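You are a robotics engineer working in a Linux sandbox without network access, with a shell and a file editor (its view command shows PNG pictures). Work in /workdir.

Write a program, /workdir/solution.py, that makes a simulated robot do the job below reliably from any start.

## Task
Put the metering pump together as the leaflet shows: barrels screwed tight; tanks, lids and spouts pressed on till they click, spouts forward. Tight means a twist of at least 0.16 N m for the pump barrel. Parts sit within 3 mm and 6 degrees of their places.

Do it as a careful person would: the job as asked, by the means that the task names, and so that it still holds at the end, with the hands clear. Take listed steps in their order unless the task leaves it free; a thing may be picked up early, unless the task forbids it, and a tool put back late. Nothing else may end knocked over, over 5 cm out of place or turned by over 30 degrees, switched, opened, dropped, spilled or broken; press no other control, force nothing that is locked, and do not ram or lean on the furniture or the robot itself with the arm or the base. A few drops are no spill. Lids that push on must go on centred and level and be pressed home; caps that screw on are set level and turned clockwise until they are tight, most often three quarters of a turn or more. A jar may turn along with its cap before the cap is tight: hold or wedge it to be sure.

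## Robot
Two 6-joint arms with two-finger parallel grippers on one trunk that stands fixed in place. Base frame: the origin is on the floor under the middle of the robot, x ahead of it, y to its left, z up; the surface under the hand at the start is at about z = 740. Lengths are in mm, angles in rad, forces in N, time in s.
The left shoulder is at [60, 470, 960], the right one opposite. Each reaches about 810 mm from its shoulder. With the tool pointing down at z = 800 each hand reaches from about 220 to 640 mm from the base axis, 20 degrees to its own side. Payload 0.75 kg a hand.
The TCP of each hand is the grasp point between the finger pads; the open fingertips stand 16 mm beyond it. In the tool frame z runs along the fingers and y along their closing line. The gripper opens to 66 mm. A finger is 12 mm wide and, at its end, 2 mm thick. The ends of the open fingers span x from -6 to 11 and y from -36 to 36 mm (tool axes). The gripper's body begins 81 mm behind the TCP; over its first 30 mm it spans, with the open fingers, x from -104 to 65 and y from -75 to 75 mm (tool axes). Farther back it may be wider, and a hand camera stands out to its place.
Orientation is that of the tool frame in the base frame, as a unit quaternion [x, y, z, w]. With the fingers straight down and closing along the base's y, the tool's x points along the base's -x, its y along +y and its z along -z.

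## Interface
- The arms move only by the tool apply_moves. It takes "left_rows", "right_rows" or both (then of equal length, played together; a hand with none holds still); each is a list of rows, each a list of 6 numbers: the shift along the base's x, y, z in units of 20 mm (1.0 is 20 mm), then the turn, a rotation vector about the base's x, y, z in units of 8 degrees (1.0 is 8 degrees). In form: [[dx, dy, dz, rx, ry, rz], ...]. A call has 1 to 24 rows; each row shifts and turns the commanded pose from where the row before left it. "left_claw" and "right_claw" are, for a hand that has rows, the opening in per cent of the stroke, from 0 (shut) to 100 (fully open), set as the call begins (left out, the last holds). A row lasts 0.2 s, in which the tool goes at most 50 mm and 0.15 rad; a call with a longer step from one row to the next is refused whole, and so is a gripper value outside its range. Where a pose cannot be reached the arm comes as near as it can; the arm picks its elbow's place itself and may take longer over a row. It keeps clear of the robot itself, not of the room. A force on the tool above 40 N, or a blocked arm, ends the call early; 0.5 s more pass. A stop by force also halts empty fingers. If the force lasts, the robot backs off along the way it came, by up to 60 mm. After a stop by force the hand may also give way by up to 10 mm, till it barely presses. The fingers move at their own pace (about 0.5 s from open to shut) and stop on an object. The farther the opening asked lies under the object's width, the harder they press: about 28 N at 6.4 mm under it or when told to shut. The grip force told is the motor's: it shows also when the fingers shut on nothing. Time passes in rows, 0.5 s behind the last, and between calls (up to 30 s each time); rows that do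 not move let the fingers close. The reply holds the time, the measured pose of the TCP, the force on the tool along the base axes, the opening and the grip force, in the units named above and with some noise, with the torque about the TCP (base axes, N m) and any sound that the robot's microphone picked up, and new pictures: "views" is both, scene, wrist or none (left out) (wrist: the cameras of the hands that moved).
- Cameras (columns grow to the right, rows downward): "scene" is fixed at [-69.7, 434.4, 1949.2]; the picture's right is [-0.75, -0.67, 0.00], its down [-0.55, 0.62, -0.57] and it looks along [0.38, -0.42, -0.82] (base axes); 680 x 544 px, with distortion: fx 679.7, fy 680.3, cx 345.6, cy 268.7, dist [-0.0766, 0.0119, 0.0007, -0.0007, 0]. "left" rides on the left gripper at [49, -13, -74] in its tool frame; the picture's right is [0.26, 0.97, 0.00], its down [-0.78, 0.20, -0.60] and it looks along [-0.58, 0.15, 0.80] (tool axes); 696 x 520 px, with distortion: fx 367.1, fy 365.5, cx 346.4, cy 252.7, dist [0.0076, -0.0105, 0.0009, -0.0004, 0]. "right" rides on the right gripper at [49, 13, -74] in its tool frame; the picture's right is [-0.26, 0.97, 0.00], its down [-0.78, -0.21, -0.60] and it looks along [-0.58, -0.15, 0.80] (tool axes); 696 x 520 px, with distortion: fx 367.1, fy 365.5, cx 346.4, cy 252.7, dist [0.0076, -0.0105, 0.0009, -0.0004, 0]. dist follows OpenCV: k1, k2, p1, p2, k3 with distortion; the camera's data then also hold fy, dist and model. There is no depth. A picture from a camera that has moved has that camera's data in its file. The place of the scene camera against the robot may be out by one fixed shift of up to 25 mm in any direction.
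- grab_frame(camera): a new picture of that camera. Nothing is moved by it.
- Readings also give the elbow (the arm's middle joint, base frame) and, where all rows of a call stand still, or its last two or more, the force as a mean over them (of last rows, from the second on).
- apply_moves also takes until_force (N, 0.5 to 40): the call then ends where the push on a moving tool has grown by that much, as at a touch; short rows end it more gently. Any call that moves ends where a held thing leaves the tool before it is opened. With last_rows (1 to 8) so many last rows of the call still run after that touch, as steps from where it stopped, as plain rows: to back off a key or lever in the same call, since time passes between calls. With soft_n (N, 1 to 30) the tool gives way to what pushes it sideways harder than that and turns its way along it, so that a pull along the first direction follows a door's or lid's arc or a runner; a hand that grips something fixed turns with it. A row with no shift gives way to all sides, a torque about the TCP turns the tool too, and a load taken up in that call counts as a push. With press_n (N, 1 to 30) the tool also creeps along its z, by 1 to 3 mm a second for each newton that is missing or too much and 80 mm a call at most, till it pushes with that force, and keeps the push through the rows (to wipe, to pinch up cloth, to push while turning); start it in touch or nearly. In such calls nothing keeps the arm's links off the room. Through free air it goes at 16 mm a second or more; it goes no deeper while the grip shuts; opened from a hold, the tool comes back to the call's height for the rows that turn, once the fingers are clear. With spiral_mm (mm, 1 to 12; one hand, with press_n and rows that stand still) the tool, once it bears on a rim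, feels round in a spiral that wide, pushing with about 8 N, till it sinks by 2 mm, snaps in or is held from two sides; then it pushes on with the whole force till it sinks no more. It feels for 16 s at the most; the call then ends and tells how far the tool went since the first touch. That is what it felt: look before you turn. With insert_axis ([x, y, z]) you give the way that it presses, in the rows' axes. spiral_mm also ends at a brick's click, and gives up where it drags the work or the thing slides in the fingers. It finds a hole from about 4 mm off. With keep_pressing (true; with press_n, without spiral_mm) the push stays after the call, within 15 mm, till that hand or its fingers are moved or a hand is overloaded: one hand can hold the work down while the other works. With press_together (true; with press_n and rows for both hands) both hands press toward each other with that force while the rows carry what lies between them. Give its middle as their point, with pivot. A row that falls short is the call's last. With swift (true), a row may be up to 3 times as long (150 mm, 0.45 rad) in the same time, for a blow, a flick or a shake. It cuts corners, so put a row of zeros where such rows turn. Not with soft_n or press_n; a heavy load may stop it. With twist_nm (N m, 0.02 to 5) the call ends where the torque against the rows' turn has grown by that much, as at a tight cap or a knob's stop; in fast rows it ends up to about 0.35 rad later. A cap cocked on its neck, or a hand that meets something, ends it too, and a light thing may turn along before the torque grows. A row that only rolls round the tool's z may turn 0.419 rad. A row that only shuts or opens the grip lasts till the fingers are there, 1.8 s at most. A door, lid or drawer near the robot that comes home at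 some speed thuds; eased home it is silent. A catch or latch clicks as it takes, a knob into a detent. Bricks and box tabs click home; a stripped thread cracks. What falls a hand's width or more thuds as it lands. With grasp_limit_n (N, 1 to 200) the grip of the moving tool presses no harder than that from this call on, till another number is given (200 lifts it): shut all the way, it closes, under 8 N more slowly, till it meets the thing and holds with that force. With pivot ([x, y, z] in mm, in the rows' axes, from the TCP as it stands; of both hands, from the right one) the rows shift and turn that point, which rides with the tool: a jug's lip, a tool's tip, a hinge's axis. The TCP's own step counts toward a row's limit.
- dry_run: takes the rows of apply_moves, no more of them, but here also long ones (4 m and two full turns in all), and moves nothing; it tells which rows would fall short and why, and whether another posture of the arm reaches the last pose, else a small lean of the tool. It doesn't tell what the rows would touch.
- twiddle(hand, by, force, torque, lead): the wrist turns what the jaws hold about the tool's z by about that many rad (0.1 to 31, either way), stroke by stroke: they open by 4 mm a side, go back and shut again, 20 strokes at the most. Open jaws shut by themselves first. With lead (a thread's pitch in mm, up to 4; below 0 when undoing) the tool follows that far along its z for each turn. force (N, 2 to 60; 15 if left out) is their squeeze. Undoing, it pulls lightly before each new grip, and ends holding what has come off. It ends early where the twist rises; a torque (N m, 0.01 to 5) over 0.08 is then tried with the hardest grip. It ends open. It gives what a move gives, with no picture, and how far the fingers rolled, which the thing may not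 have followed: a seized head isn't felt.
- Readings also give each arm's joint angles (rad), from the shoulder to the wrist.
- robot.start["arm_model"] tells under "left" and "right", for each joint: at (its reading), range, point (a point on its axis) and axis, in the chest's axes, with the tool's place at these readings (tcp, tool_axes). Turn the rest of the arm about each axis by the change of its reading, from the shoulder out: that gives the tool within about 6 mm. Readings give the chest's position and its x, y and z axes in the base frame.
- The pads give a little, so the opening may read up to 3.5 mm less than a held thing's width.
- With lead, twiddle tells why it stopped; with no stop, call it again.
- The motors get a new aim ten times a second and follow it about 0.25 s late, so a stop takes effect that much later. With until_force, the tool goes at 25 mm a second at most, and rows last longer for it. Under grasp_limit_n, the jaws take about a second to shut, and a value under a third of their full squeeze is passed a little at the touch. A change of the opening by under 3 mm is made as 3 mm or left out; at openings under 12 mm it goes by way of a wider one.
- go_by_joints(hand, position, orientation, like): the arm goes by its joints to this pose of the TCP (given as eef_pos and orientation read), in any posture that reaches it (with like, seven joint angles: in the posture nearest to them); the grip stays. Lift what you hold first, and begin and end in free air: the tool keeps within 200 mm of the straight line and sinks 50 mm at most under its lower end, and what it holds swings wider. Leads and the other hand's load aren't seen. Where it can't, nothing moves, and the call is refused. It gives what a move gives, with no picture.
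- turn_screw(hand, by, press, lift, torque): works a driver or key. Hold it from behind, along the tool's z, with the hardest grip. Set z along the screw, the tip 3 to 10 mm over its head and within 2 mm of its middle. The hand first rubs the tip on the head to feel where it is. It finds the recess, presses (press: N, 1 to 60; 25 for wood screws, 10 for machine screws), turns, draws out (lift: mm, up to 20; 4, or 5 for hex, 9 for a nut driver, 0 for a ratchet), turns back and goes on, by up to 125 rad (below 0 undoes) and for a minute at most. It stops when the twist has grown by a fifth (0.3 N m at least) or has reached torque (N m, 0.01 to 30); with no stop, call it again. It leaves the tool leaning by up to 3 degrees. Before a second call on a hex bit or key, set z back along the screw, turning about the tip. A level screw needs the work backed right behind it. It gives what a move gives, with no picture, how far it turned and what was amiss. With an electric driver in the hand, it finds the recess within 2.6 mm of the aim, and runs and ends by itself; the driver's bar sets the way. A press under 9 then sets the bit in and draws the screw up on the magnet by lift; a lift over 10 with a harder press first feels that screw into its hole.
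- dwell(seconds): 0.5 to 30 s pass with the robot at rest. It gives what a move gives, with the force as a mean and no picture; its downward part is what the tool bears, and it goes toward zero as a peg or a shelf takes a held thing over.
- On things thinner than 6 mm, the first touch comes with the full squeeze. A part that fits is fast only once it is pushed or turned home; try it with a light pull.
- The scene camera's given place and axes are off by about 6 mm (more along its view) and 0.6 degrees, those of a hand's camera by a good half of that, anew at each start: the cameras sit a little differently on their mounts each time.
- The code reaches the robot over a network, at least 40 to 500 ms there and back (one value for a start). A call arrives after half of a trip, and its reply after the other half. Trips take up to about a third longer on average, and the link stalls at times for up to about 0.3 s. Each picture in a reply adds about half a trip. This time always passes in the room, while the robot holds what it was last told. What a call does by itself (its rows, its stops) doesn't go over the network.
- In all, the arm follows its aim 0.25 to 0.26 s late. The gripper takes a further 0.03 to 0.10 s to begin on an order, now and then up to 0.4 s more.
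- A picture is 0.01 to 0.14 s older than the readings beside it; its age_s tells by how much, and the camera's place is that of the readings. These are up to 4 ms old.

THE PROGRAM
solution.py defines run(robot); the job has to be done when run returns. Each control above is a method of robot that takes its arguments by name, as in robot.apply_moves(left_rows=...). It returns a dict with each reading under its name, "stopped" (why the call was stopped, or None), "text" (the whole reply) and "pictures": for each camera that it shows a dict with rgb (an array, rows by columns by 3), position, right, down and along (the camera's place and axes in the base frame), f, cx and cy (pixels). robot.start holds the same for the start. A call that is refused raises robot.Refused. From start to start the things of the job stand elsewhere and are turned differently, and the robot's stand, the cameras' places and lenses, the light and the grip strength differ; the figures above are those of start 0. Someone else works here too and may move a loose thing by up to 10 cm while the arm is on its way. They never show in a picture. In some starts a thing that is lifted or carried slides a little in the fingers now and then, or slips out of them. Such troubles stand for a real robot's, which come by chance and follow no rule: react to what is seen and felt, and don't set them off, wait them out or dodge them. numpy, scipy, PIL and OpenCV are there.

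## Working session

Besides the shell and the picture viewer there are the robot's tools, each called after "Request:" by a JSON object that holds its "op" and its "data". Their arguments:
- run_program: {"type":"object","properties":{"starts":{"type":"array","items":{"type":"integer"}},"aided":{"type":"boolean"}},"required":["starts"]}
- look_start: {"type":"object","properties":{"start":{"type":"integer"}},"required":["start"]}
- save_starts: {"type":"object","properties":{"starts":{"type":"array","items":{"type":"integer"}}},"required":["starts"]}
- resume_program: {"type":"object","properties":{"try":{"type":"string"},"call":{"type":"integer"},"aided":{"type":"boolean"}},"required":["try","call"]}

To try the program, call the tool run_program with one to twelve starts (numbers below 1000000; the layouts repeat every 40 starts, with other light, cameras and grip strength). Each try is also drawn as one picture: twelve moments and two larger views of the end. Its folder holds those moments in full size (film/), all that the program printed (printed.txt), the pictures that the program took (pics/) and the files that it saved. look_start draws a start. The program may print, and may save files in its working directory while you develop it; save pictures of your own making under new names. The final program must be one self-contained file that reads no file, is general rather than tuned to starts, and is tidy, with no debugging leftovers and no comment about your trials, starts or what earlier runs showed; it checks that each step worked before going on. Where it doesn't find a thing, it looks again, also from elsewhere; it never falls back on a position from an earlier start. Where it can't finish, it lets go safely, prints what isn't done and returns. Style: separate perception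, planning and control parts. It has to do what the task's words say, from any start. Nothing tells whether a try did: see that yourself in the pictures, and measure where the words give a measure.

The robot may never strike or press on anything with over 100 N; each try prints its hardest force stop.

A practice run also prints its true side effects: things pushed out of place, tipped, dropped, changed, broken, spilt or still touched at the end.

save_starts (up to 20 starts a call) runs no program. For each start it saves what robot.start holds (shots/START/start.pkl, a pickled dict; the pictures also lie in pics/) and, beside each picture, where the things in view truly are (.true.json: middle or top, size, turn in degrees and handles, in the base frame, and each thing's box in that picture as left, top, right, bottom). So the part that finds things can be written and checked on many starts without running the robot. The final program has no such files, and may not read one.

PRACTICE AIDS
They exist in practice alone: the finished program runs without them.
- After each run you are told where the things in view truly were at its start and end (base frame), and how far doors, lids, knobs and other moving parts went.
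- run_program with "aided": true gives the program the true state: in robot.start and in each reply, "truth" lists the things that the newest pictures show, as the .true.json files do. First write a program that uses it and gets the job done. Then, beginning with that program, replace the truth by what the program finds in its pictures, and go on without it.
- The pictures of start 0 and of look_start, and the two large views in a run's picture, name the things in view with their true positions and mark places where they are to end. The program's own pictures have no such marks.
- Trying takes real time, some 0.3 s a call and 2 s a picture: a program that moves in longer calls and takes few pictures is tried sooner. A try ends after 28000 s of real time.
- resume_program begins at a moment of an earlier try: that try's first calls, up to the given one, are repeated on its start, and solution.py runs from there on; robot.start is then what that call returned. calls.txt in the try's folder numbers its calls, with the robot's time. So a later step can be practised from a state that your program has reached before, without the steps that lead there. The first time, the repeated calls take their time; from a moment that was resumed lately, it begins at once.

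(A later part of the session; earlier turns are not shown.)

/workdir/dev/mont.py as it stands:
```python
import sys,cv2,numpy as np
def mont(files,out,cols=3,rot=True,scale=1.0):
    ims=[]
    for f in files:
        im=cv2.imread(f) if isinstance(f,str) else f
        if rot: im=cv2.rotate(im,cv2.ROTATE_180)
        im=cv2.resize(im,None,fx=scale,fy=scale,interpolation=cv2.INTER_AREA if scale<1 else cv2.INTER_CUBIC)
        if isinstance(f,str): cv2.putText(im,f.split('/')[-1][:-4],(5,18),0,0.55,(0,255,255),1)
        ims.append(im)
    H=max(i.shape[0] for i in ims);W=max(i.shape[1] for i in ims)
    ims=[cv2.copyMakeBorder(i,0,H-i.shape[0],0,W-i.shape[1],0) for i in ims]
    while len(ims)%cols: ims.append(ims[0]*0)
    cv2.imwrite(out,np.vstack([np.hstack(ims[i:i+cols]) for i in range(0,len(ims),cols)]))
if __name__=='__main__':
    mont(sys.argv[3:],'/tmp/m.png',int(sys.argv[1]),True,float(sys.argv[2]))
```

View /tmp/m.png

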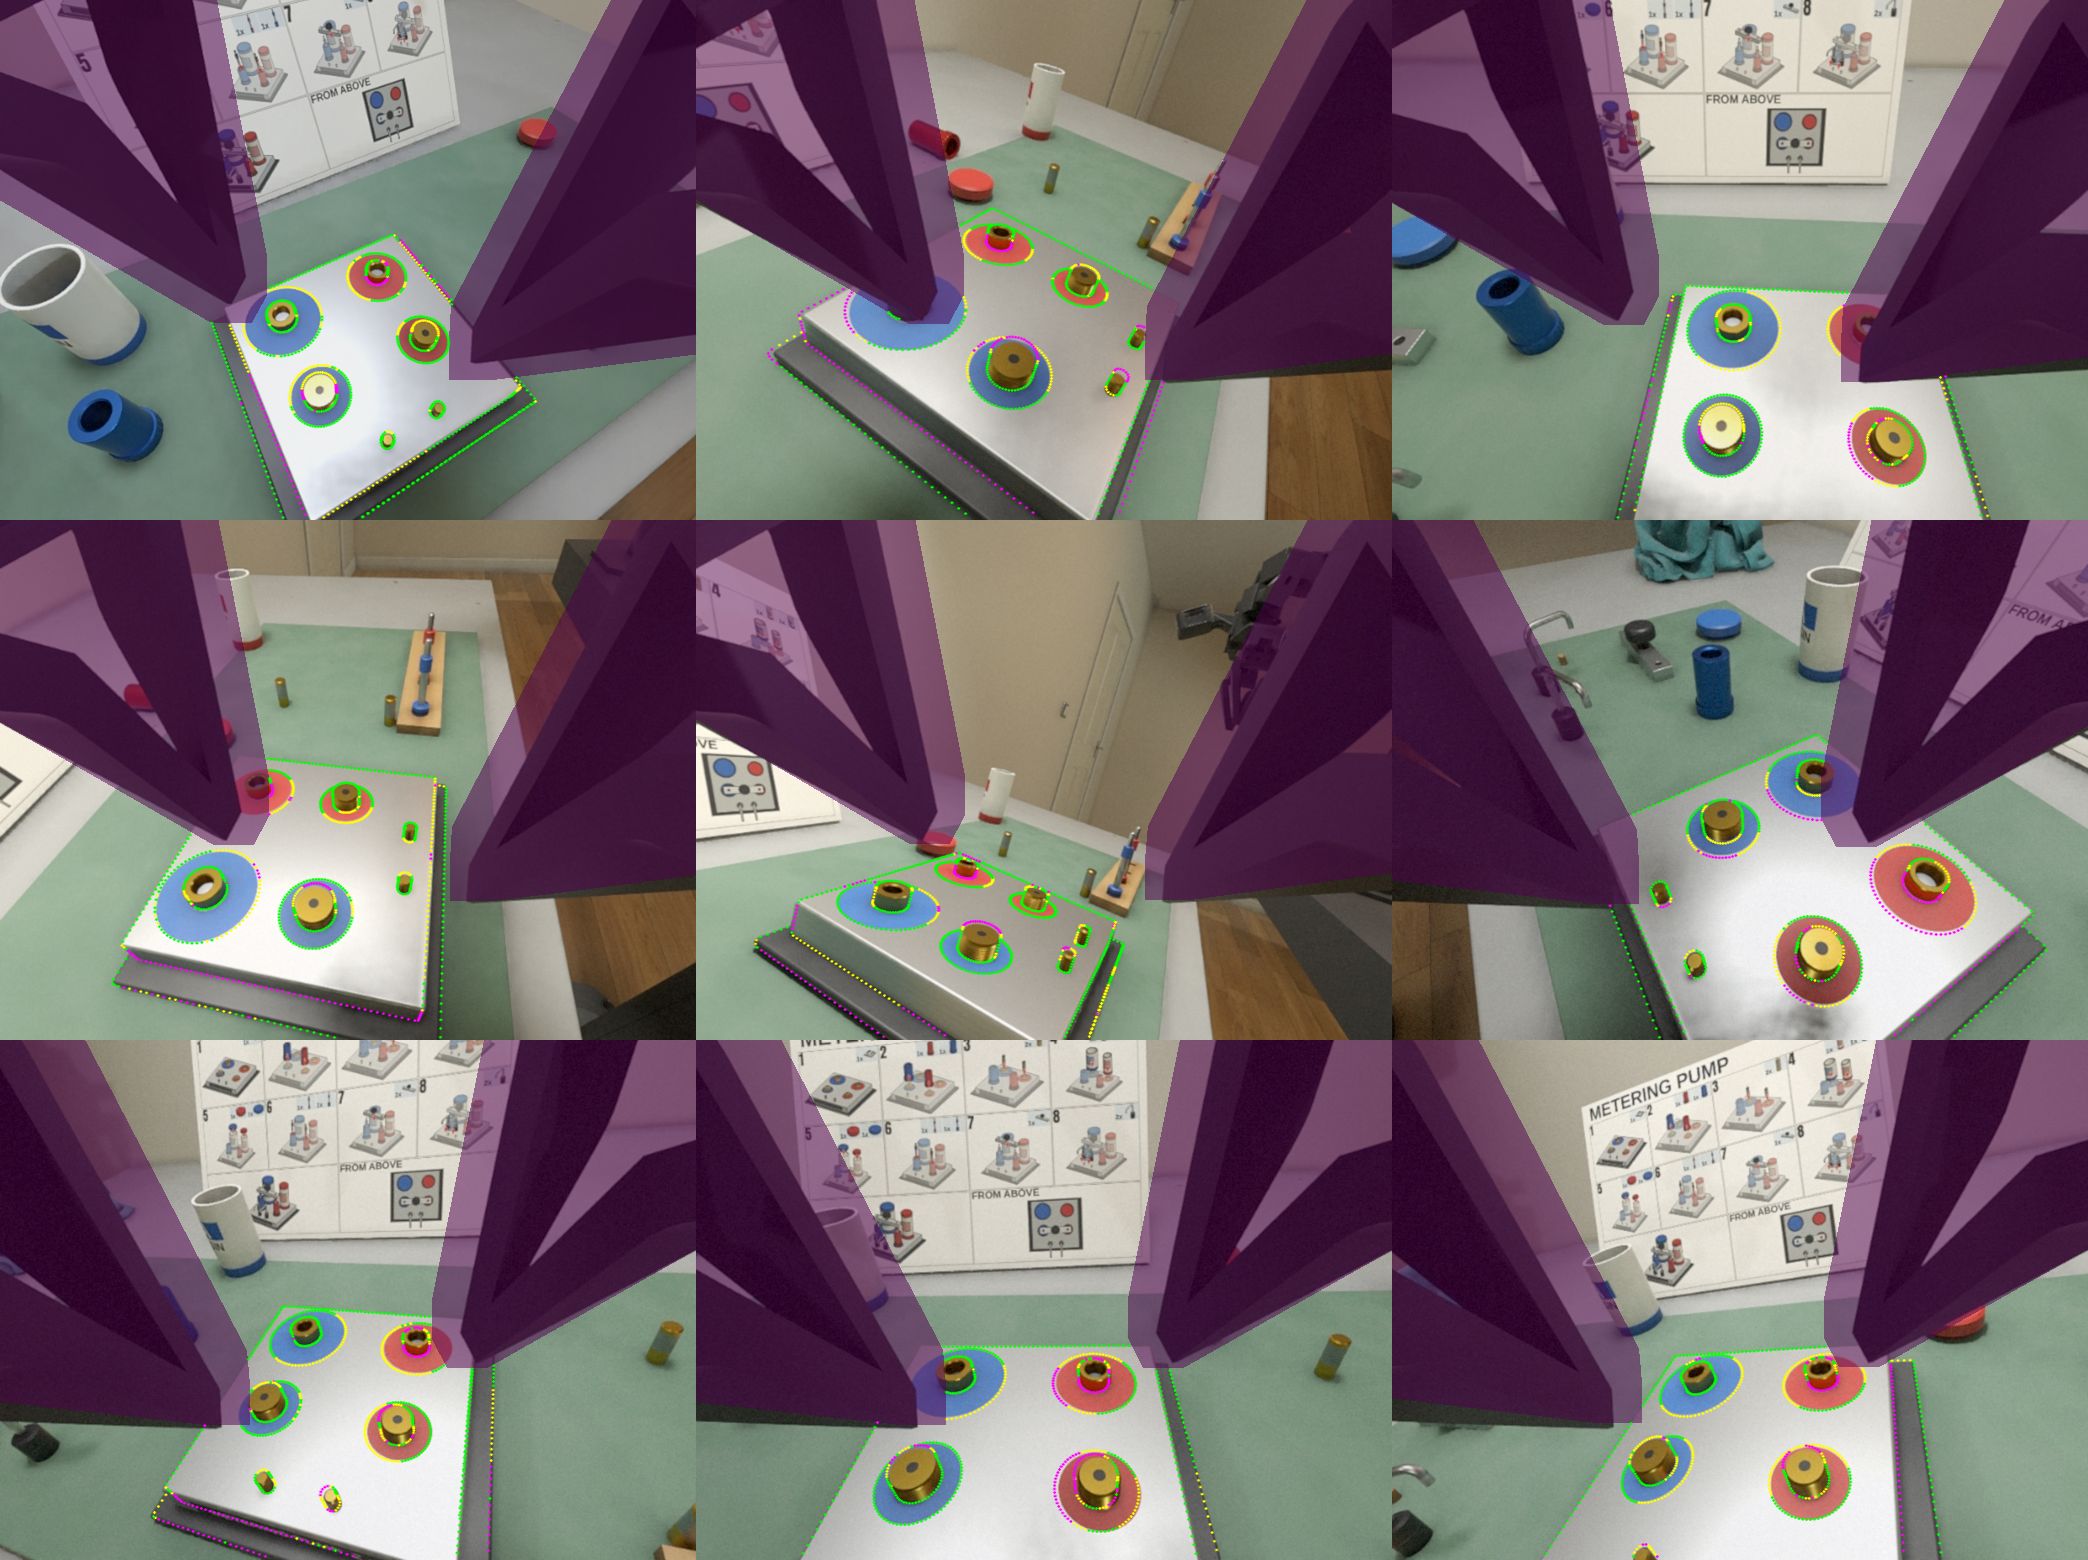

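```bash
cd /workdir; ls; wc -l src/* dev/*; cat src/a_geometry.py src/b_shapes.py
```

```text
dev
pics
runs
shots
solution.py
src
start0
     96 src/a_geometry.py
     93 src/b_shapes.py
    225 src/c_vision.py
      0 dev/__pycache__
     16 dev/an1.py
     13 dev/an2.py
     29 dev/ba0.py
     34 dev/base1.py
     28 dev/exp1.py
     20 dev/exp2.py
     39 dev/exp3.py
      9 dev/exp4.py
     61 dev/fingfit.py
     86 dev/kin0.py
     15 dev/mont.py
     17 dev/plot.py
     21 dev/util.py
    802 total
import itertools
import math
from dataclasses import dataclass, field

import cv2
import numpy as np
from scipy.spatial.transform import Rotation

# =============================================================================================
# Geometry
# =============================================================================================

X, Y, Z = np.eye(3)
DOWN = np.diag([-1.0, 1.0, -1.0])


def unit(v):
    return v / (np.linalg.norm(v, axis=-1, keepdims=True) + 1e-12)


def rot_y(angle):
    c, s = math.cos(angle), math.sin(angle)
    return np.array([[c, 0, s], [0, 1, 0], [-s, 0, c]])


def rot_z(angle):
    c, s = math.cos(angle), math.sin(angle)
    return np.array([[c, -s, 0], [s, c, 0], [0, 0, 1]])


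def from_rotvec(v):
    return cv2.Rodrigues(np.array(v, float))[0]


def to_rotvec(R):
    return Rotation.from_matrix(R).as_rotvec()


def align(a, b):
    """The smallest rotation that takes direction a to direction b."""
    axis = np.cross(a, b)
    if np.linalg.norm(axis) < 1e-9:
        return np.eye(3) if a @ b > 0 else from_rotvec(unit(np.cross(a, [0.6, 0.8, 0])) * math.pi)
    return from_rotvec(unit(axis) * math.atan2(np.linalg.norm(axis), a @ b))


def wrap(angle):
    return (angle + math.pi) % (2 * math.pi) - math.pi


def pose(p=(0, 0, 0), R=None):
    T = np.eye(4)
    T[:3, 3] = p
    if R is not None:
        T[:3, :3] = R
    return T


def inverse(T):
    return pose(-T[:3, :3].T @ T[:3, 3], T[:3, :3].T)


def move(T, points):
    return np.asarray(points) @ T[:3, :3].T + T[:3, 3]


def shifted(T, shift):
    return pose(T[:3, 3] + shift, T[:3, :3])


def turned(T, R, pivot):
    return pose(pivot + R @ (T[:3, 3] - pivot), R @ T[:3, :3])


def displaced(T, step):
    """T shifted by step[:3] and turned about its own origin by step[3:], both in outer axes."""
    return pose(T[:3, 3] + step[:3], from_rotvec(step[3:]) @ T[:3, :3])


def difference(T, start):
    """The step for which displaced(start, step) is T."""
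    return np.r_[T[:3, 3] - start[:3, 3], to_rotvec(T[:3, :3] @ start[:3, :3].T)]


def tilt_of(T):
    return math.acos(min(1.0, max(-1.0, T[2, 2])))


def yaw_of(T):
    return math.atan2(T[1, 0] - T[0, 1], T[0, 0] + T[1, 1])


def ramp(x, low, high):
    return np.clip((x - low) / (high - low), 0, 1)


from a_geometry import *
# =============================================================================================
# The kit: shapes of the parts and their places on the pump base (mm)
# =============================================================================================

GREEN, BLUE, RED, BRASS, WOOD, GREY, WHITE, BLACK, UNKNOWN = range(9)


class Shape:
    """A union of cylinders (end, end, radius, material) and boxes (corner, corner, material)."""

    def __init__(self, rods=(), boxes=()):
        self.foot = np.array([r[0] for r in rods], float).reshape(-1, 3)
        span = np.array([r[1] for r in rods], float).reshape(-1, 3) - self.foot
        self.axis, self.length = unit(span), np.linalg.norm(span, axis=1)
        self.radius = np.array([r[2] for r in rods], float)
        self.low = np.array([b[0] for b in boxes], float).reshape(-1, 3)
        self.high = np.array([b[1] for b in boxes], float).reshape(-1, 3)
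        self.material = np.array([piece[-1] for piece in (*rods, *boxes)])
        self._sample_edges()
        ends = np.array([self.edge_points.min(0), self.edge_points.max(0)])
        self.centre, self.top = ends.mean(0), ends[1, 2]
        self.bound = np.linalg.norm(self.edge_points - self.centre, axis=1).max()

    def _sample_edges(self):
        """Points along the rims and box edges, and along the axes for the cylinders' flanks."""
        edges, flanks = [], []
        for k, (foot, axis, length, radius) in enumerate(
                zip(self.foot, self.axis, self.length, self.radius)):
            count = int(np.clip(radius * 4, 12, 72))
            angle = np.arange(count) * 2 * math.pi / count
            out = np.c_[np.cos(angle), np.sin(angle), np.zeros(count)] @ align(Z, axis).T
            gap = 2 * math.pi * radius / count
            for height in (0, length) if length > 0.5 else (length,):
                edges += [(foot + axis * height + o * radius, np.cross(axis, o) * gap, k) for o in out]
            count = int(length / 2)
            flanks += [(foot + axis * length * (i + 0.5) / count, axis * length / count, k)
                       for i in range(count)]
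        for k, (low, high) in enumerate(zip(self.low, self.high), len(self.foot)):
            for along, a, b in itertools.product(range(3), (0, 1), (0, 1)):
                count = int(np.clip((high - low)[along] / 2.5, 1, 50))
                step = np.eye(3)[along] * (high - low) / count
                start = low + np.roll([0, a, b], along) * (high - low)
                edges += [(start + step * (i + 0.5), step, k) for i in range(count)]
        self.edge_points, self.edge_steps, self.edge_pieces = map(np.array, zip(*edges))
        self.flanks = tuple(map(np.array, zip(*flanks))) if flanks else None

    def edges(self, eye):
        """Points that may lie on an outline seen from the eye, their tangents and their pieces."""
        if self.flanks is None:
            return self.edge_points, self.edge_steps, self.edge_pieces
        centre, step, piece = self.flanks
        axis, radius = self.axis[piece], self.radius[piece, None]
        out = eye - centre
        out -= axis * (out * axis).sum(1, keepdims=True)
        ratio = np.minimum(radius / (np.linalg.norm(out, axis=1, keepdims=True) + 1e-9), 1)
        middle = centre + unit(out) * radius * ratio
        side = np.cross(axis, unit(out)) * radius * np.sqrt(1 - ratio ** 2)
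        return (np.vstack([self.edge_points, middle + side, middle - side]),
                np.vstack([self.edge_steps, step, step]), np.r_[self.edge_pieces, piece, piece])

    def cast(self, eye, rays):
        """How far each unit ray goes to the shape (inf if it misses), and the piece that it hits."""
        start = eye - self.foot
        start_along = (start * self.axis).sum(1)
        ray_along = rays @ self.axis.T + 1e-12
        a = np.maximum(1 - ray_along ** 2, 1e-12)
        b = rays @ start.T - ray_along * start_along
        c = (start ** 2).sum(1) - start_along ** 2 - self.radius ** 2
        root = np.sqrt(np.maximum(b * b - a * c, 0))
        caps = -start_along / ray_along, (self.length - start_along) / ray_along
        slabs = [(corner - eye) / (rays[:, None] + 1e-12) for corner in (self.low, self.high)]
        enter = np.hstack([np.maximum((-b - root) / a, np.minimum(*caps)), np.minimum(*slabs).max(2)])
        leave = np.hstack([np.minimum((-b + root) / a, np.maximum(*caps)), np.maximum(*slabs).min(2)])
        enter[(enter >= leave) | (enter < 0)] = np.inf
        return enter.min(1), enter.argmin(1)

    def distance(self, points):
        """Signed distance of each point from the shape."""
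        start = points[:, None] - self.foot
        along = (start * self.axis).sum(2)
        rods = np.stack([np.sqrt(np.maximum((start ** 2).sum(2) - along ** 2, 0)) - self.radius,
                         np.abs(along - self.length / 2) - self.length / 2], 2)
        boxes = np.maximum(self.low - points[:, None], points[:, None] - self.high)
        return np.hstack([np.linalg.norm(np.maximum(d, 0), axis=2) + np.minimum(d.max(2), 0)
                          for d in (rods, boxes)]).min(1)


def stack(sections, at=(0, 0)):
    """Upright cylinders (bottom, top, radius, material) on one axis."""
    return [((*at, bottom), (*at, top), radius, material) for bottom, top, radius, material in sections]

wc: dev/__pycache__: Is a directory
```

```bash
cd /workdir; cat src/c_vision.py; cat dev/kin0.py dev/util.py dev/base1.py
```

```text
from b_shapes import *
# =============================================================================================
# Perception: pictures, outlines and pose fitting
# =============================================================================================

BOARD_TINT = np.array([-0.22, -0.17])      # log(R/G) and log(B/G) of the board in white light
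FINGER = [np.array(hull) for hull in (     # convex hulls in tool axes, y from the jaw's opening
    [(5.3, 0, 16), (-4.7, 0, 16), (5, 1, 16), (-4, 1, 16), (17, 6.5, -37), (16.4, 23.8, -36.4),
     (-30.7, 7.5, -58.9), (-12, 20, -25), (0, 9.2, -59.4)],
    [(17, 6.3, -39), (22.5, 26, -43.3), (24, 9, -48), (25.1, 25, -47.7), (27, 10, -56), (25, 24.9, -54.5),
     (24, 11, -64), (17.4, 24.6, -62.1), (5, 11, -75), (2.7, 28.3, -72.3), (0, 7, -36), (0, 26, -36)])]


class Lighting:
    """How the green board looks to one camera; it gives the white point and the exposure."""

    def __init__(self):
        self.tint, self.level = BOARD_TINT, math.log(100)

    def update(self, red, blue, level):
        green, warm = -0.8 * red - 0.6 * blue, 0.6 * red - 0.8 * blue
        board = (green > 0.16) & (green < 0.5) & (np.abs(warm) < 0.3) & (level > math.log(45))
        if board.mean() > 0.03:
            self.tint = np.array([np.median(red[board]), np.median(blue[board])])
            self.level = np.median(level[board])


def material_maps(rgb, lighting):
    """For each pixel, how well it matches each material (0 to 1)."""
    logs = np.log(cv2.GaussianBlur(rgb, (0, 0), 0.8) + 8)
    red, blue, level = logs[..., 0] - logs[..., 1], logs[..., 2] - logs[..., 1], logs.max(2)
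    lighting.update(red[::4, ::4], blue[::4, ::4], level[::4, ::4])
    white = (lighting.tint - BOARD_TINT).astype(np.float32)
    red, blue, level = red - white[0], blue - white[1], level - np.float32(lighting.level)
    maps = np.zeros((UNKNOWN + 1, *level.shape), np.float32)
    maps[BLUE] = ramp(blue, 0.10, 0.26) * ramp(-red, 0.05, 0.2)
    maps[RED] = ramp(red + 0.6 * blue, 0.14, 0.32)
    maps[BRASS] = ramp(-blue - np.maximum(red, 0), 0.27, 0.45)
    rest = np.clip(1 - maps.sum(0), 0, 1)
    maps[WOOD] = rest * ramp(0.6 * red - 0.8 * blue, 0.2, 0.34)
    maps[GREEN] = (rest - maps[WOOD]) * ramp(-0.8 * red - 0.6 * blue, 0.10, 0.19) * ramp(level, -1.3, -0.9)
    neutral = rest - maps[WOOD] - maps[GREEN]
    maps[BLACK] = np.maximum(neutral * ramp(-level, 0.15, 0.55), ramp(-level, 1.0, 1.4))
    maps[WHITE] = neutral * ramp(level, -0.3, 0.1)
    maps[GREY] = neutral * ramp(level, -0.9, -0.5)
    return maps


class View:
    """One picture with the best known pose of its camera."""

    def __init__(self, picture, camera, lighting):
        self.rgb = np.asarray(picture["rgb"], np.float32)
        self.size = np.array(self.rgb.shape[1::-1])
        self.focal = np.array([picture["f"], picture.get("fy", picture["f"])])
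        self.middle = np.array([picture["cx"], picture["cy"]])
        self.lens = np.array(picture.get("dist", np.zeros(5)), float)
        self.camera = camera
        self.maps = (material_maps(self.rgb, lighting) * 255).astype(np.uint8)
        self.free = np.ones(self.rgb.shape[:2], np.uint8)

    @property
    def eye(self):
        return self.camera[:3, 3]

    def project(self, points):
        local = (points - self.eye) @ self.camera[:3, :3]
        flat = np.clip(local[..., :2] / np.maximum(local[..., 2:], 1e-3), -30, 30)
        return (flat + self._bend(np.clip(flat, -1.1, 1.1))) * self.focal + self.middle

    def rays(self, pixels):
        bent = (pixels - self.middle) / self.focal
        flat = bent - self._bend(bent - self._bend(bent))
        return unit(np.c_[flat, np.ones(len(flat))]) @ self.camera[:3, :3].T

    def _bend(self, flat):
        k1, k2, p1, p2, k3 = self.lens
        x, y = flat[..., 0], flat[..., 1]
        r2 = x * x + y * y
        radial = r2 * (k1 + r2 * (k2 + r2 * k3))
        return np.stack([x * radial + 2 * p1 * x * y + p2 * (r2 + 2 * x * x),
                         y * radial + 2 * p2 * x * y + p1 * (r2 + 2 * y * y)], -1)

    def _index(self, pixels):
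        at = np.clip(np.rint(pixels), 0, self.size - 1).astype(int)
        return at[..., 1], at[..., 0]

    def sees(self, pixels):
        inside = ((pixels > 2) & (pixels < self.size - 3)).all(-1)
        return inside & (self.free[self._index(pixels)] > 0)

    def match(self, material, pixels):
        return self.maps[(material, *self._index(pixels))] / np.float32(255)

    def finger_outlines(self, tool, opening):
        for hull, side in itertools.product(FINGER, (1, -1)):
            corners = self.project(move(tool, (hull + Y * opening / 2) * [1, side, 1]))
            yield cv2.convexHull(corners.astype(np.float32))[:, 0]

    def hide_fingers(self, tool, opening):
        self.free[:] = 1
        for outline in self.finger_outlines(tool, opening):
            cv2.fillConvexPoly(self.free, np.rint(outline).astype(np.int32), 0)
        self.free = cv2.erode(self.free, np.ones((7, 7), np.uint8))


def cast(scene, eye, rays):
    """Depth, material, body and piece that each ray meets in a list of (shape, pose)."""
    depth = np.full(len(rays), np.inf)
    material, body, piece = np.full(len(rays), UNKNOWN), np.full(len(rays), -1), np.full(len(rays), -1)
    for k, (shape, T) in enumerate(scene):
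        to_centre = move(T, shape.centre) - eye
        near = np.flatnonzero(to_centre @ to_centre - (rays @ to_centre) ** 2 < (shape.bound + 1) ** 2)
        if len(near):
            reach, hit = shape.cast(move(inverse(T), eye), rays[near] @ T[:3, :3])
            first = reach < depth[near]
            near, hit = near[first], hit[first]
            depth[near], material[near], body[near], piece[near] = reach[first], shape.material[hit], k, hit
    return depth, material, body, piece


@dataclass
class Outline:
    points: np.ndarray      # in the shape's frame
    pixels: np.ndarray
    normals: np.ndarray     # in the picture, pointing out of the piece
    inner: np.ndarray       # materials on both sides
    outer: np.ndarray
    weight: np.ndarray


def visible_outline(view, shape, T, others):
    """The edges of a shape that should show in a view as borders between materials."""
    points, steps, pieces = shape.edges(move(inverse(T), view.eye))
    pixels = view.project(move(T, points))
    tangents = view.project(move(T, points + steps * 0.01)) - pixels
    keep = view.sees(pixels)
    points, pixels, tangents, pieces = points[keep], pixels[keep], tangents[keep] * 100, pieces[keep]
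    normals = unit(tangents[:, ::-1] * [1, -1])
    probes = np.vstack([pixels, pixels + normals * 0.8, pixels - normals * 0.8])
    depth, material, body, piece = (
        a.reshape(3, -1) for a in cast([(shape, T), *others], view.eye, view.rays(probes)))
    own = (body == 0) & (piece == pieces)
    keep = (own[1] != own[2]) & (material[1] != material[2])
    keep &= depth[0] > np.linalg.norm(move(T, points) - view.eye, axis=1) - 1.5
    normals[own[1]] *= -1
    inner, outer = np.where(own[1], material[1:], material[:0:-1])
    weight = np.minimum(np.linalg.norm(tangents, axis=1) / 4, 1)
    return Outline(points[keep], pixels[keep], normals[keep], inner[keep], outer[keep], weight[keep])


def find_edges(view, outline, reach):
    """Offset of the best matching edge along each normal (px), and how clear it is (0 to 1)."""
    offsets = np.arange(-reach - 4, reach + 5)
    probes = outline.pixels[:, None] + outline.normals[:, None] * offsets[:, None]
    tangents = outline.normals[:, None, ::-1] * [1, -1]
    colours = sum(cv2.remap(view.rgb, (probes + tangents * k).astype(np.float32), None, cv2.INTER_LINEAR)
                  for k in (-1, 0, 1)) / 3

    def at(values, shift):
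        return values[:, 4 + shift:len(offsets) - 4 + shift]

    def sides(material):
        match = view.match(material[:, None], probes)
        return (at(match, -2) + at(match, -3)) / 2, (at(match, 2) + at(match, 3)) / 2

    step = (at(colours, 1) - at(colours, -1)) + 0.4 * (at(colours, 2) - at(colours, -2))
    slope = np.linalg.norm(step, axis=2)
    (inner_in, inner_out), (outer_in, outer_out) = sides(outline.inner), sides(outline.outer)
    contrast = np.clip(np.maximum(inner_in - inner_out, (outer_out - outer_in) * (0.5 + inner_in / 2)), 0, 1)
    clear = (contrast + 0.2 * inner_in) / 1.2 * slope / (slope + 15) * at(view.sees(probes), 0)
    clear[:, 1:-1] *= (slope[:, 1:-1] >= slope[:, :-2]) & (slope[:, 1:-1] >= slope[:, 2:])
    score = clear * np.exp(-0.5 * (offsets[4:-4] / reach) ** 2)
    best, rows = score[:, 1:-1].argmax(1) + 1, np.arange(len(score))
    before, peak, after = (slope[rows, best + k] for k in (-1, 0, 1))
    fraction = np.clip(0.5 * (after - before) / np.maximum(2 * peak - before - after, 1e-3), -0.5, 0.5)
    return best - reach + fraction, clear[rows, best]


@dataclass
class Fit:
    pose: np.ndarray
    information: np.ndarray     # inverse covariance of a step about the shape's origin
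    found: float                # weight of the edges that were found where the shape has them
    expected: float             # weight of the edges that should show

    @property
    def share(self):
        return self.found / max(self.expected, 1e-9)


def edge_equations(view, T, outline, reach):
    """Linear equations (rows, offsets, weights) that the edges of one view put on a step of T."""
    offsets, clear = find_edges(view, outline, reach)
    points = move(T, outline.points)
    slopes = np.stack([((view.project(points + axis * 0.01) - outline.pixels) * outline.normals).sum(1)
                       for axis in (X, Y, Z)], 1) * 100
    return np.c_[slopes, np.cross(points - T[:3, 3], slopes)], offsets, outline.weight * ramp(clear, 0.03, 0.5)


def fit_pose(views, shape, start, prior, others=(), reaches=(12, 8, 5, 3, 3), guess=None):
    """Moves a shape onto its edges in the views. The prior is an information matrix about start."""
    T, fit = start if guess is None else guess, Fit(start, np.zeros((6, 6)), 0.0, 0.0)
    for reach in reaches:
        outlines = [(view, visible_outline(view, shape, T, others)) for view in views]
        equations = [edge_equations(view, T, line, reach) for view, line in outlines if len(line.points)]
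        if not equations:
            break
        rows, offsets, weights = map(np.concatenate, zip(*equations))
        away, step = difference(T, start), np.zeros(6)
        for scale in np.geomspace(reach, max(reach / 6, 0.5), 6):
            trust = weights / (1 + ((offsets - rows @ step) / scale) ** 2) ** 2
            information = (rows.T * trust) @ rows / max(scale, 1) ** 2
            step = np.linalg.solve(information + prior, (rows.T * trust) @ offsets / max(scale, 1) ** 2 - prior @ away)
        T = displaced(T, step)
        fit = Fit(T, information, float(weights[np.abs(offsets - rows @ step) < 1.2].sum()),
                  float(sum(line.weight.sum() for _, line in outlines)))
    return fit


def spread(shift, turn):
    """An information matrix from standard deviations (mm and degrees, one or three of each)."""
    return np.diag(np.r_[np.ones(3) * shift, np.radians(np.ones(3) * turn)] ** -2.0)


import numpy as np, pickle, time, os
from scipy.spatial.transform import Rotation as Rot
np.set_printoptions(precision=2,suppress=True,linewidth=200)
def rot(axis,a):
    return Rot.from_rotvec(np.asarray(axis,float)*a).as_matrix()
X,Y,Z=np.eye(3)
def Rx(a): c,s=np.cos(a),np.sin(a); return np.array([[1,0,0],[0,c,-s],[0,s,c]])
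def Ry(a): c,s=np.cos(a),np.sin(a); return np.array([[c,0,s],[0,1,0],[-s,0,c]])
def Rz(a): c,s=np.cos(a),np.sin(a); return np.array([[c,-s,0],[s,c,0],[0,0,1]])
def logR(R): return Rot.from_matrix(R).as_rotvec()
def expR(v): return Rot.from_rotvec(v).as_matrix()
DOWN=np.diag([-1.,1,-1])
rad=np.radians
def tool(az,pitch,roll=0):
    return Rz(rad(az))@Ry(-rad(pitch))@DOWN@Rz(rad(roll))
SH={'left':np.array([60,470,960.]),'right':np.array([60,-470,960.])}
L1,L2,L3,A1=305.8,300.,199.7,0.196
def fk(h,q):
    "q: azimuth, shoulder, elbow, forearm roll, wrist pitch, wrist roll (right-handed)"
    R=Rz(q[0])@Ry(q[1]); e=SH[h]+R@Ry(A1)@Z*L1
    R=R@Ry(q[2]); w=e+R@Z*L2
    R=R@Rz(q[3])@Ry(q[4])@Rz(q[5])
    return w+R@Z*L3,R
def ik(h,p,R):
    w=p-R@Z*L3-SH[h]; az=np.arctan2(w[1],w[0]); r=np.hypot(w[0],w[1]); d=np.linalg.norm(w)
    c=(d*d-L1*L1-L2*L2)/(2*L1*L2)
    if c>0.998: return None
    b=np.arccos(c); q1=np.arctan2(r,w[2])-np.arctan2(L2*np.sin(b),L1+L2*np.cos(b))-A1; q2=b+A1
    M=(Rz(az)@Ry(q1+q2)).T@R
    return np.array([az,q1,q2,np.arctan2(M[1,2],M[0,2]),np.arccos(M[2,2]),np.arctan2(M[2,1],-M[2,0])])
def joints(h,r):
    j=np.array(r[h+'_joint angles'])[[0,1,3,4,5,6]]
    return j*([-1,1,1,-1,1,-1] if h=='left' else 1)
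CAM={'left':(np.array([49,-13,-74.]),np.array([[0.26,0.97,0],[-0.78,0.20,-0.60],[-0.58,0.15,0.80]]).T),
     'right':(np.array([49,13,-74.]),np.array([[-0.26,0.97,0],[-0.78,-0.21,-0.60],[-0.58,-0.15,0.80]]).T)}
class Bot:
    def __init__(s,robot):
        s.robot=robot; s.r=robot.start; s.log=[]
        s.cmd={h:s.pose(h) for h in SH}
    def pose(s,h,r=None):
        r=r or s.r
        return [np.array(r[h+'_eef_pos']),Rot.from_quat(r[h+'_orientation']).as_matrix()]
    def rec(s,r,tag):
        d={k:v for k,v in r.items() if k!='pictures'}; d['tag']=tag; d['cmd']={h:[np.array(x) for x in s.cmd[h]] for h in SH}
        d['pics']={c:{k:v for k,v in p.items() if k!='rgb'} for c,p in r.get('pictures',{}).items()}
        import cv2
        for c,p in r.get('pictures',{}).items():
            n=f'i{len(s.log):03d}_{c}.png'; cv2.imwrite(n,p['rgb'][:,:,::-1]); d['pics'][c]['file']=n
        s.log.append(d)
    def save(s): pickle.dump(s.log,open('log.pkl','wb'))
    def go(s,h,p,R,step=30,tag='',still=0,**kw):
        p=np.array(p,float)
        if ik(h,p,R) is None: print('unreachable',h,p,tag); return None
        dp=p-s.cmd[h][0]; rv=logR(R@s.cmd[h][1].T)
        n=int(max(1,np.ceil(np.linalg.norm(dp)/step),np.ceil(np.linalg.norm(rv)/0.13)))
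        rows=[list(dp/n/20)+list(np.degrees(rv)/n/8)]*n+[[0]*6]*still
        while len(rows)>24:
            s.robot.apply_moves(**{h+'_rows':rows[:20]}); rows=rows[20:]
        s.r=r=s.robot.apply_moves(**{h+'_rows':rows},**kw)
        s.cmd[h]=[p,R]; s.rec(r,tag)
        pm,Rm=s.pose(h)
        print('GO',tag,h,p,n,'t',r['t'],'err',pm-p,np.degrees(logR(Rm@R.T)),'F',r[h+'_wrist_force'],r['stopped'],[l for l in r['text'].split('\n') if 'reach' in l or 'sound' in l or 'short' in l])
        return r
    def look(s,h,target,az,pitch,roll,dist,pix=(0,-0.2),**kw):
        "puts target at normalised picture coordinates pix"
        R=tool(az,pitch,roll); c,Rc=CAM[h]; d=Rc@np.array([pix[0],pix[1],1.]); d/=np.linalg.norm(d)
        p=np.array(target)-R@(c+d*dist)
        return s.go(h,p,R,views='wrist',still=2,**kw)
if __name__=='__main__':
    for k in (0,5,8,22,33):
        st=pickle.load(open(f'shots/{k}/start.pkl','rb'))
        for h in SH:
            m=st['arm_model'][h]; q=np.array(m['at'])[[0,1,3,4,5,6]]*([-1,1,1,-1,1,-1] if h=='left' else 1)
            p,R=fk(h,q); print(k,h,m['point'][1],p-[0,0,960]-m['tcp'],np.degrees(logR(R@np.array(m['tool_axes']))),ik(h,p,R)-q,m['range'][1],m['range'][3:])
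            pic=st['pictures'][h]; pm,Rm=np.array(st[h+'_eef_pos']),Rot.from_quat(st[h+'_orientation']).as_matrix()
            print('   ',Rm.T@(pic['position']-pm),np.round(Rm.T@pic['right'],3).tolist(),np.round(Rm.T@pic['along'],3).tolist(),pic['f'],pic['cx'],pic['cy'],pic['rgb'].shape,pic['dist'])
def jac(h,q):
    p,R=fk(h,q); J=np.zeros((6,6))
    for i in range(6):
        d=q.copy(); d[i]+=1e-5; p2,R2=fk(h,d); J[:3,i]=(p2-p)/1e-5; J[3:,i]=logR(R2@R.T)/1e-5
    return J
def fine(h,r):
    q0=joints(h,r); p,R=fk(h,q0); J=jac(h,q0)
    e=np.r_[np.array(r[h+'_eef_pos'])-p,logR(Rot.from_quat(r[h+'_orientation']).as_matrix()@R.T)]
    W=np.r_[[1/0.06]*3,[1/0.0007]*3]
    return q0+np.linalg.lstsq(np.vstack([J*W[:,None],np.eye(6)/0.0005]),np.r_[e*W,np.zeros(6)],rcond=None)[0]
import sys,pickle,json,time
sys.path.insert(0,'/workdir/src'); sys.path.insert(0,'/workdir/dev')
from c_vision import *
from mont import mont
np.set_printoptions(precision=2,suppress=True,linewidth=200)
def campose(p): 
    return pose(p['position'],Rotation.from_matrix(np.array([p['right'],p['down'],p['along']]).T).as_matrix())
def readpose(r,h): return pose(r[h+'_eef_pos'],Rotation.from_quat(r[h+'_orientation']).as_matrix())
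def loadpic(run,r,h):
    p=dict(r['pics'][h]); p['rgb']=cv2.imread(f'/workdir/runs/{run}/'+p['file'])[:,:,::-1]; return p
def draw(view,items,others=(),zoom=1,gamma=0.7,edges=True):
    im=np.ascontiguousarray((255*(view.rgb[:,:,::-1]/255)**gamma).astype(np.uint8))
    im[view.free==0]=im[view.free==0]//2+[40,0,40]
    if zoom!=1: im=cv2.resize(im,None,fx=zoom,fy=zoom,interpolation=cv2.INTER_CUBIC)
    for k,(s,T) in enumerate(items):
        o=visible_outline(view,s,T,[*items[:k],*items[k+1:],*others])
        if not len(o.points): continue
        off,cl=find_edges(view,o,3)
        for p,f,c in zip(o.pixels,off,cl):
            cv2.circle(im,tuple(np.rint(((p+.5)*zoom-.5)*16).astype(int).tolist()),12,(0,255,0) if c>0.2 and abs(f)<1.2 else (0,255,255) if c>0.2 else (255,0,255),-1,cv2.LINE_AA,4)
    return im
from util import *
from kin0 import fine,fk
from scipy.optimize import least_squares
D=dict(zp=28.,bx=-17.5,tx=52.5,nx=-67.5,y=45.,ny=20.,rdb=22.,rdr=20.,rtb=32.,rtr=26.,rbb=12.,rbr=10.,rsb=11.5,rsr=9.5,hb=12.,hs=11.,hn=12.,rn=4.,px0=-83.,px1=87.,py=85.,zu=5.)
def make(d):
    z=d['zp']; rods=[]
    for s,c,k in((1,BLUE,'b'),(-1,RED,'r')):
        rods+=stack([(z,z+.1,d['rd'+k],c),(z,z+d['hb'],d['rb'+k],BRASS)],(d['bx'],s*d['y']))
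        rods+=stack([(z,z+.1,d['rt'+k],c),(z,z+d['hs'],d['rs'+k],BRASS)],(d['tx'],s*d['y']))
        rods+=stack([(z,z+d['hn'],d['rn'],BRASS)],(d['nx'],s*d['ny']))
    return Shape(rods,[((d['px0'],-d['py'],d['zu']),(d['px1'],d['py'],z),GREY),((-95,-100,0),(95,100,d['zu']),BLACK)])
BOARD=Shape(boxes=[((-135,-440,-10),(205,440,0),GREEN)])
if __name__=='__main__':
    views=[]
    for run,B in(('005_start5',(385,150,750)),('006_start13',(435,0,750))):
        log=pickle.load(open(f'runs/{run}/log.pkl','rb')); L=Lighting()
        for r in log:
            if r['tag'].startswith('base'):
                for h in r['pics']:
                    p=loadpic(run,r,h); v=View(p,campose(p),L); v.hide_fingers(readpose(r,h),r[h+'_gripper_width']); v.free=cv2.erode(v.free,np.ones((35,35),np.uint8))
                    views.append((v,pose(B),h,r,run))
    S=make(D); ims=[]; out=[]
    for v,B,h,r,run in views:
        t=time.time(); best=None
        for dx,dy in itertools.product((0,-12,12),(0,-12,12)):
            f=fit_pose([v],S,B,spread(30,8),[],(25,16,10,6,4,3,3),guess=shifted(B,[dx,dy,0]))
            if best is None or f.found>best.found: best=f
            if f.share>0.6: break
        f=best
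        print(h,round(f.found),round(f.expected),difference(f.pose,B)*[1,1,1,57,57,57],round(time.time()-t,2))
        v.camera=B@inverse(f.pose)@v.camera; out.append((v,B,h,r,run,f))
        ims.append(draw(v,[(S,B)]))
    pickle.dump(out,open('/tmp/baseviews.pkl','wb'))
    mont(ims[1::7][:9],'/tmp/m.png',3)
```

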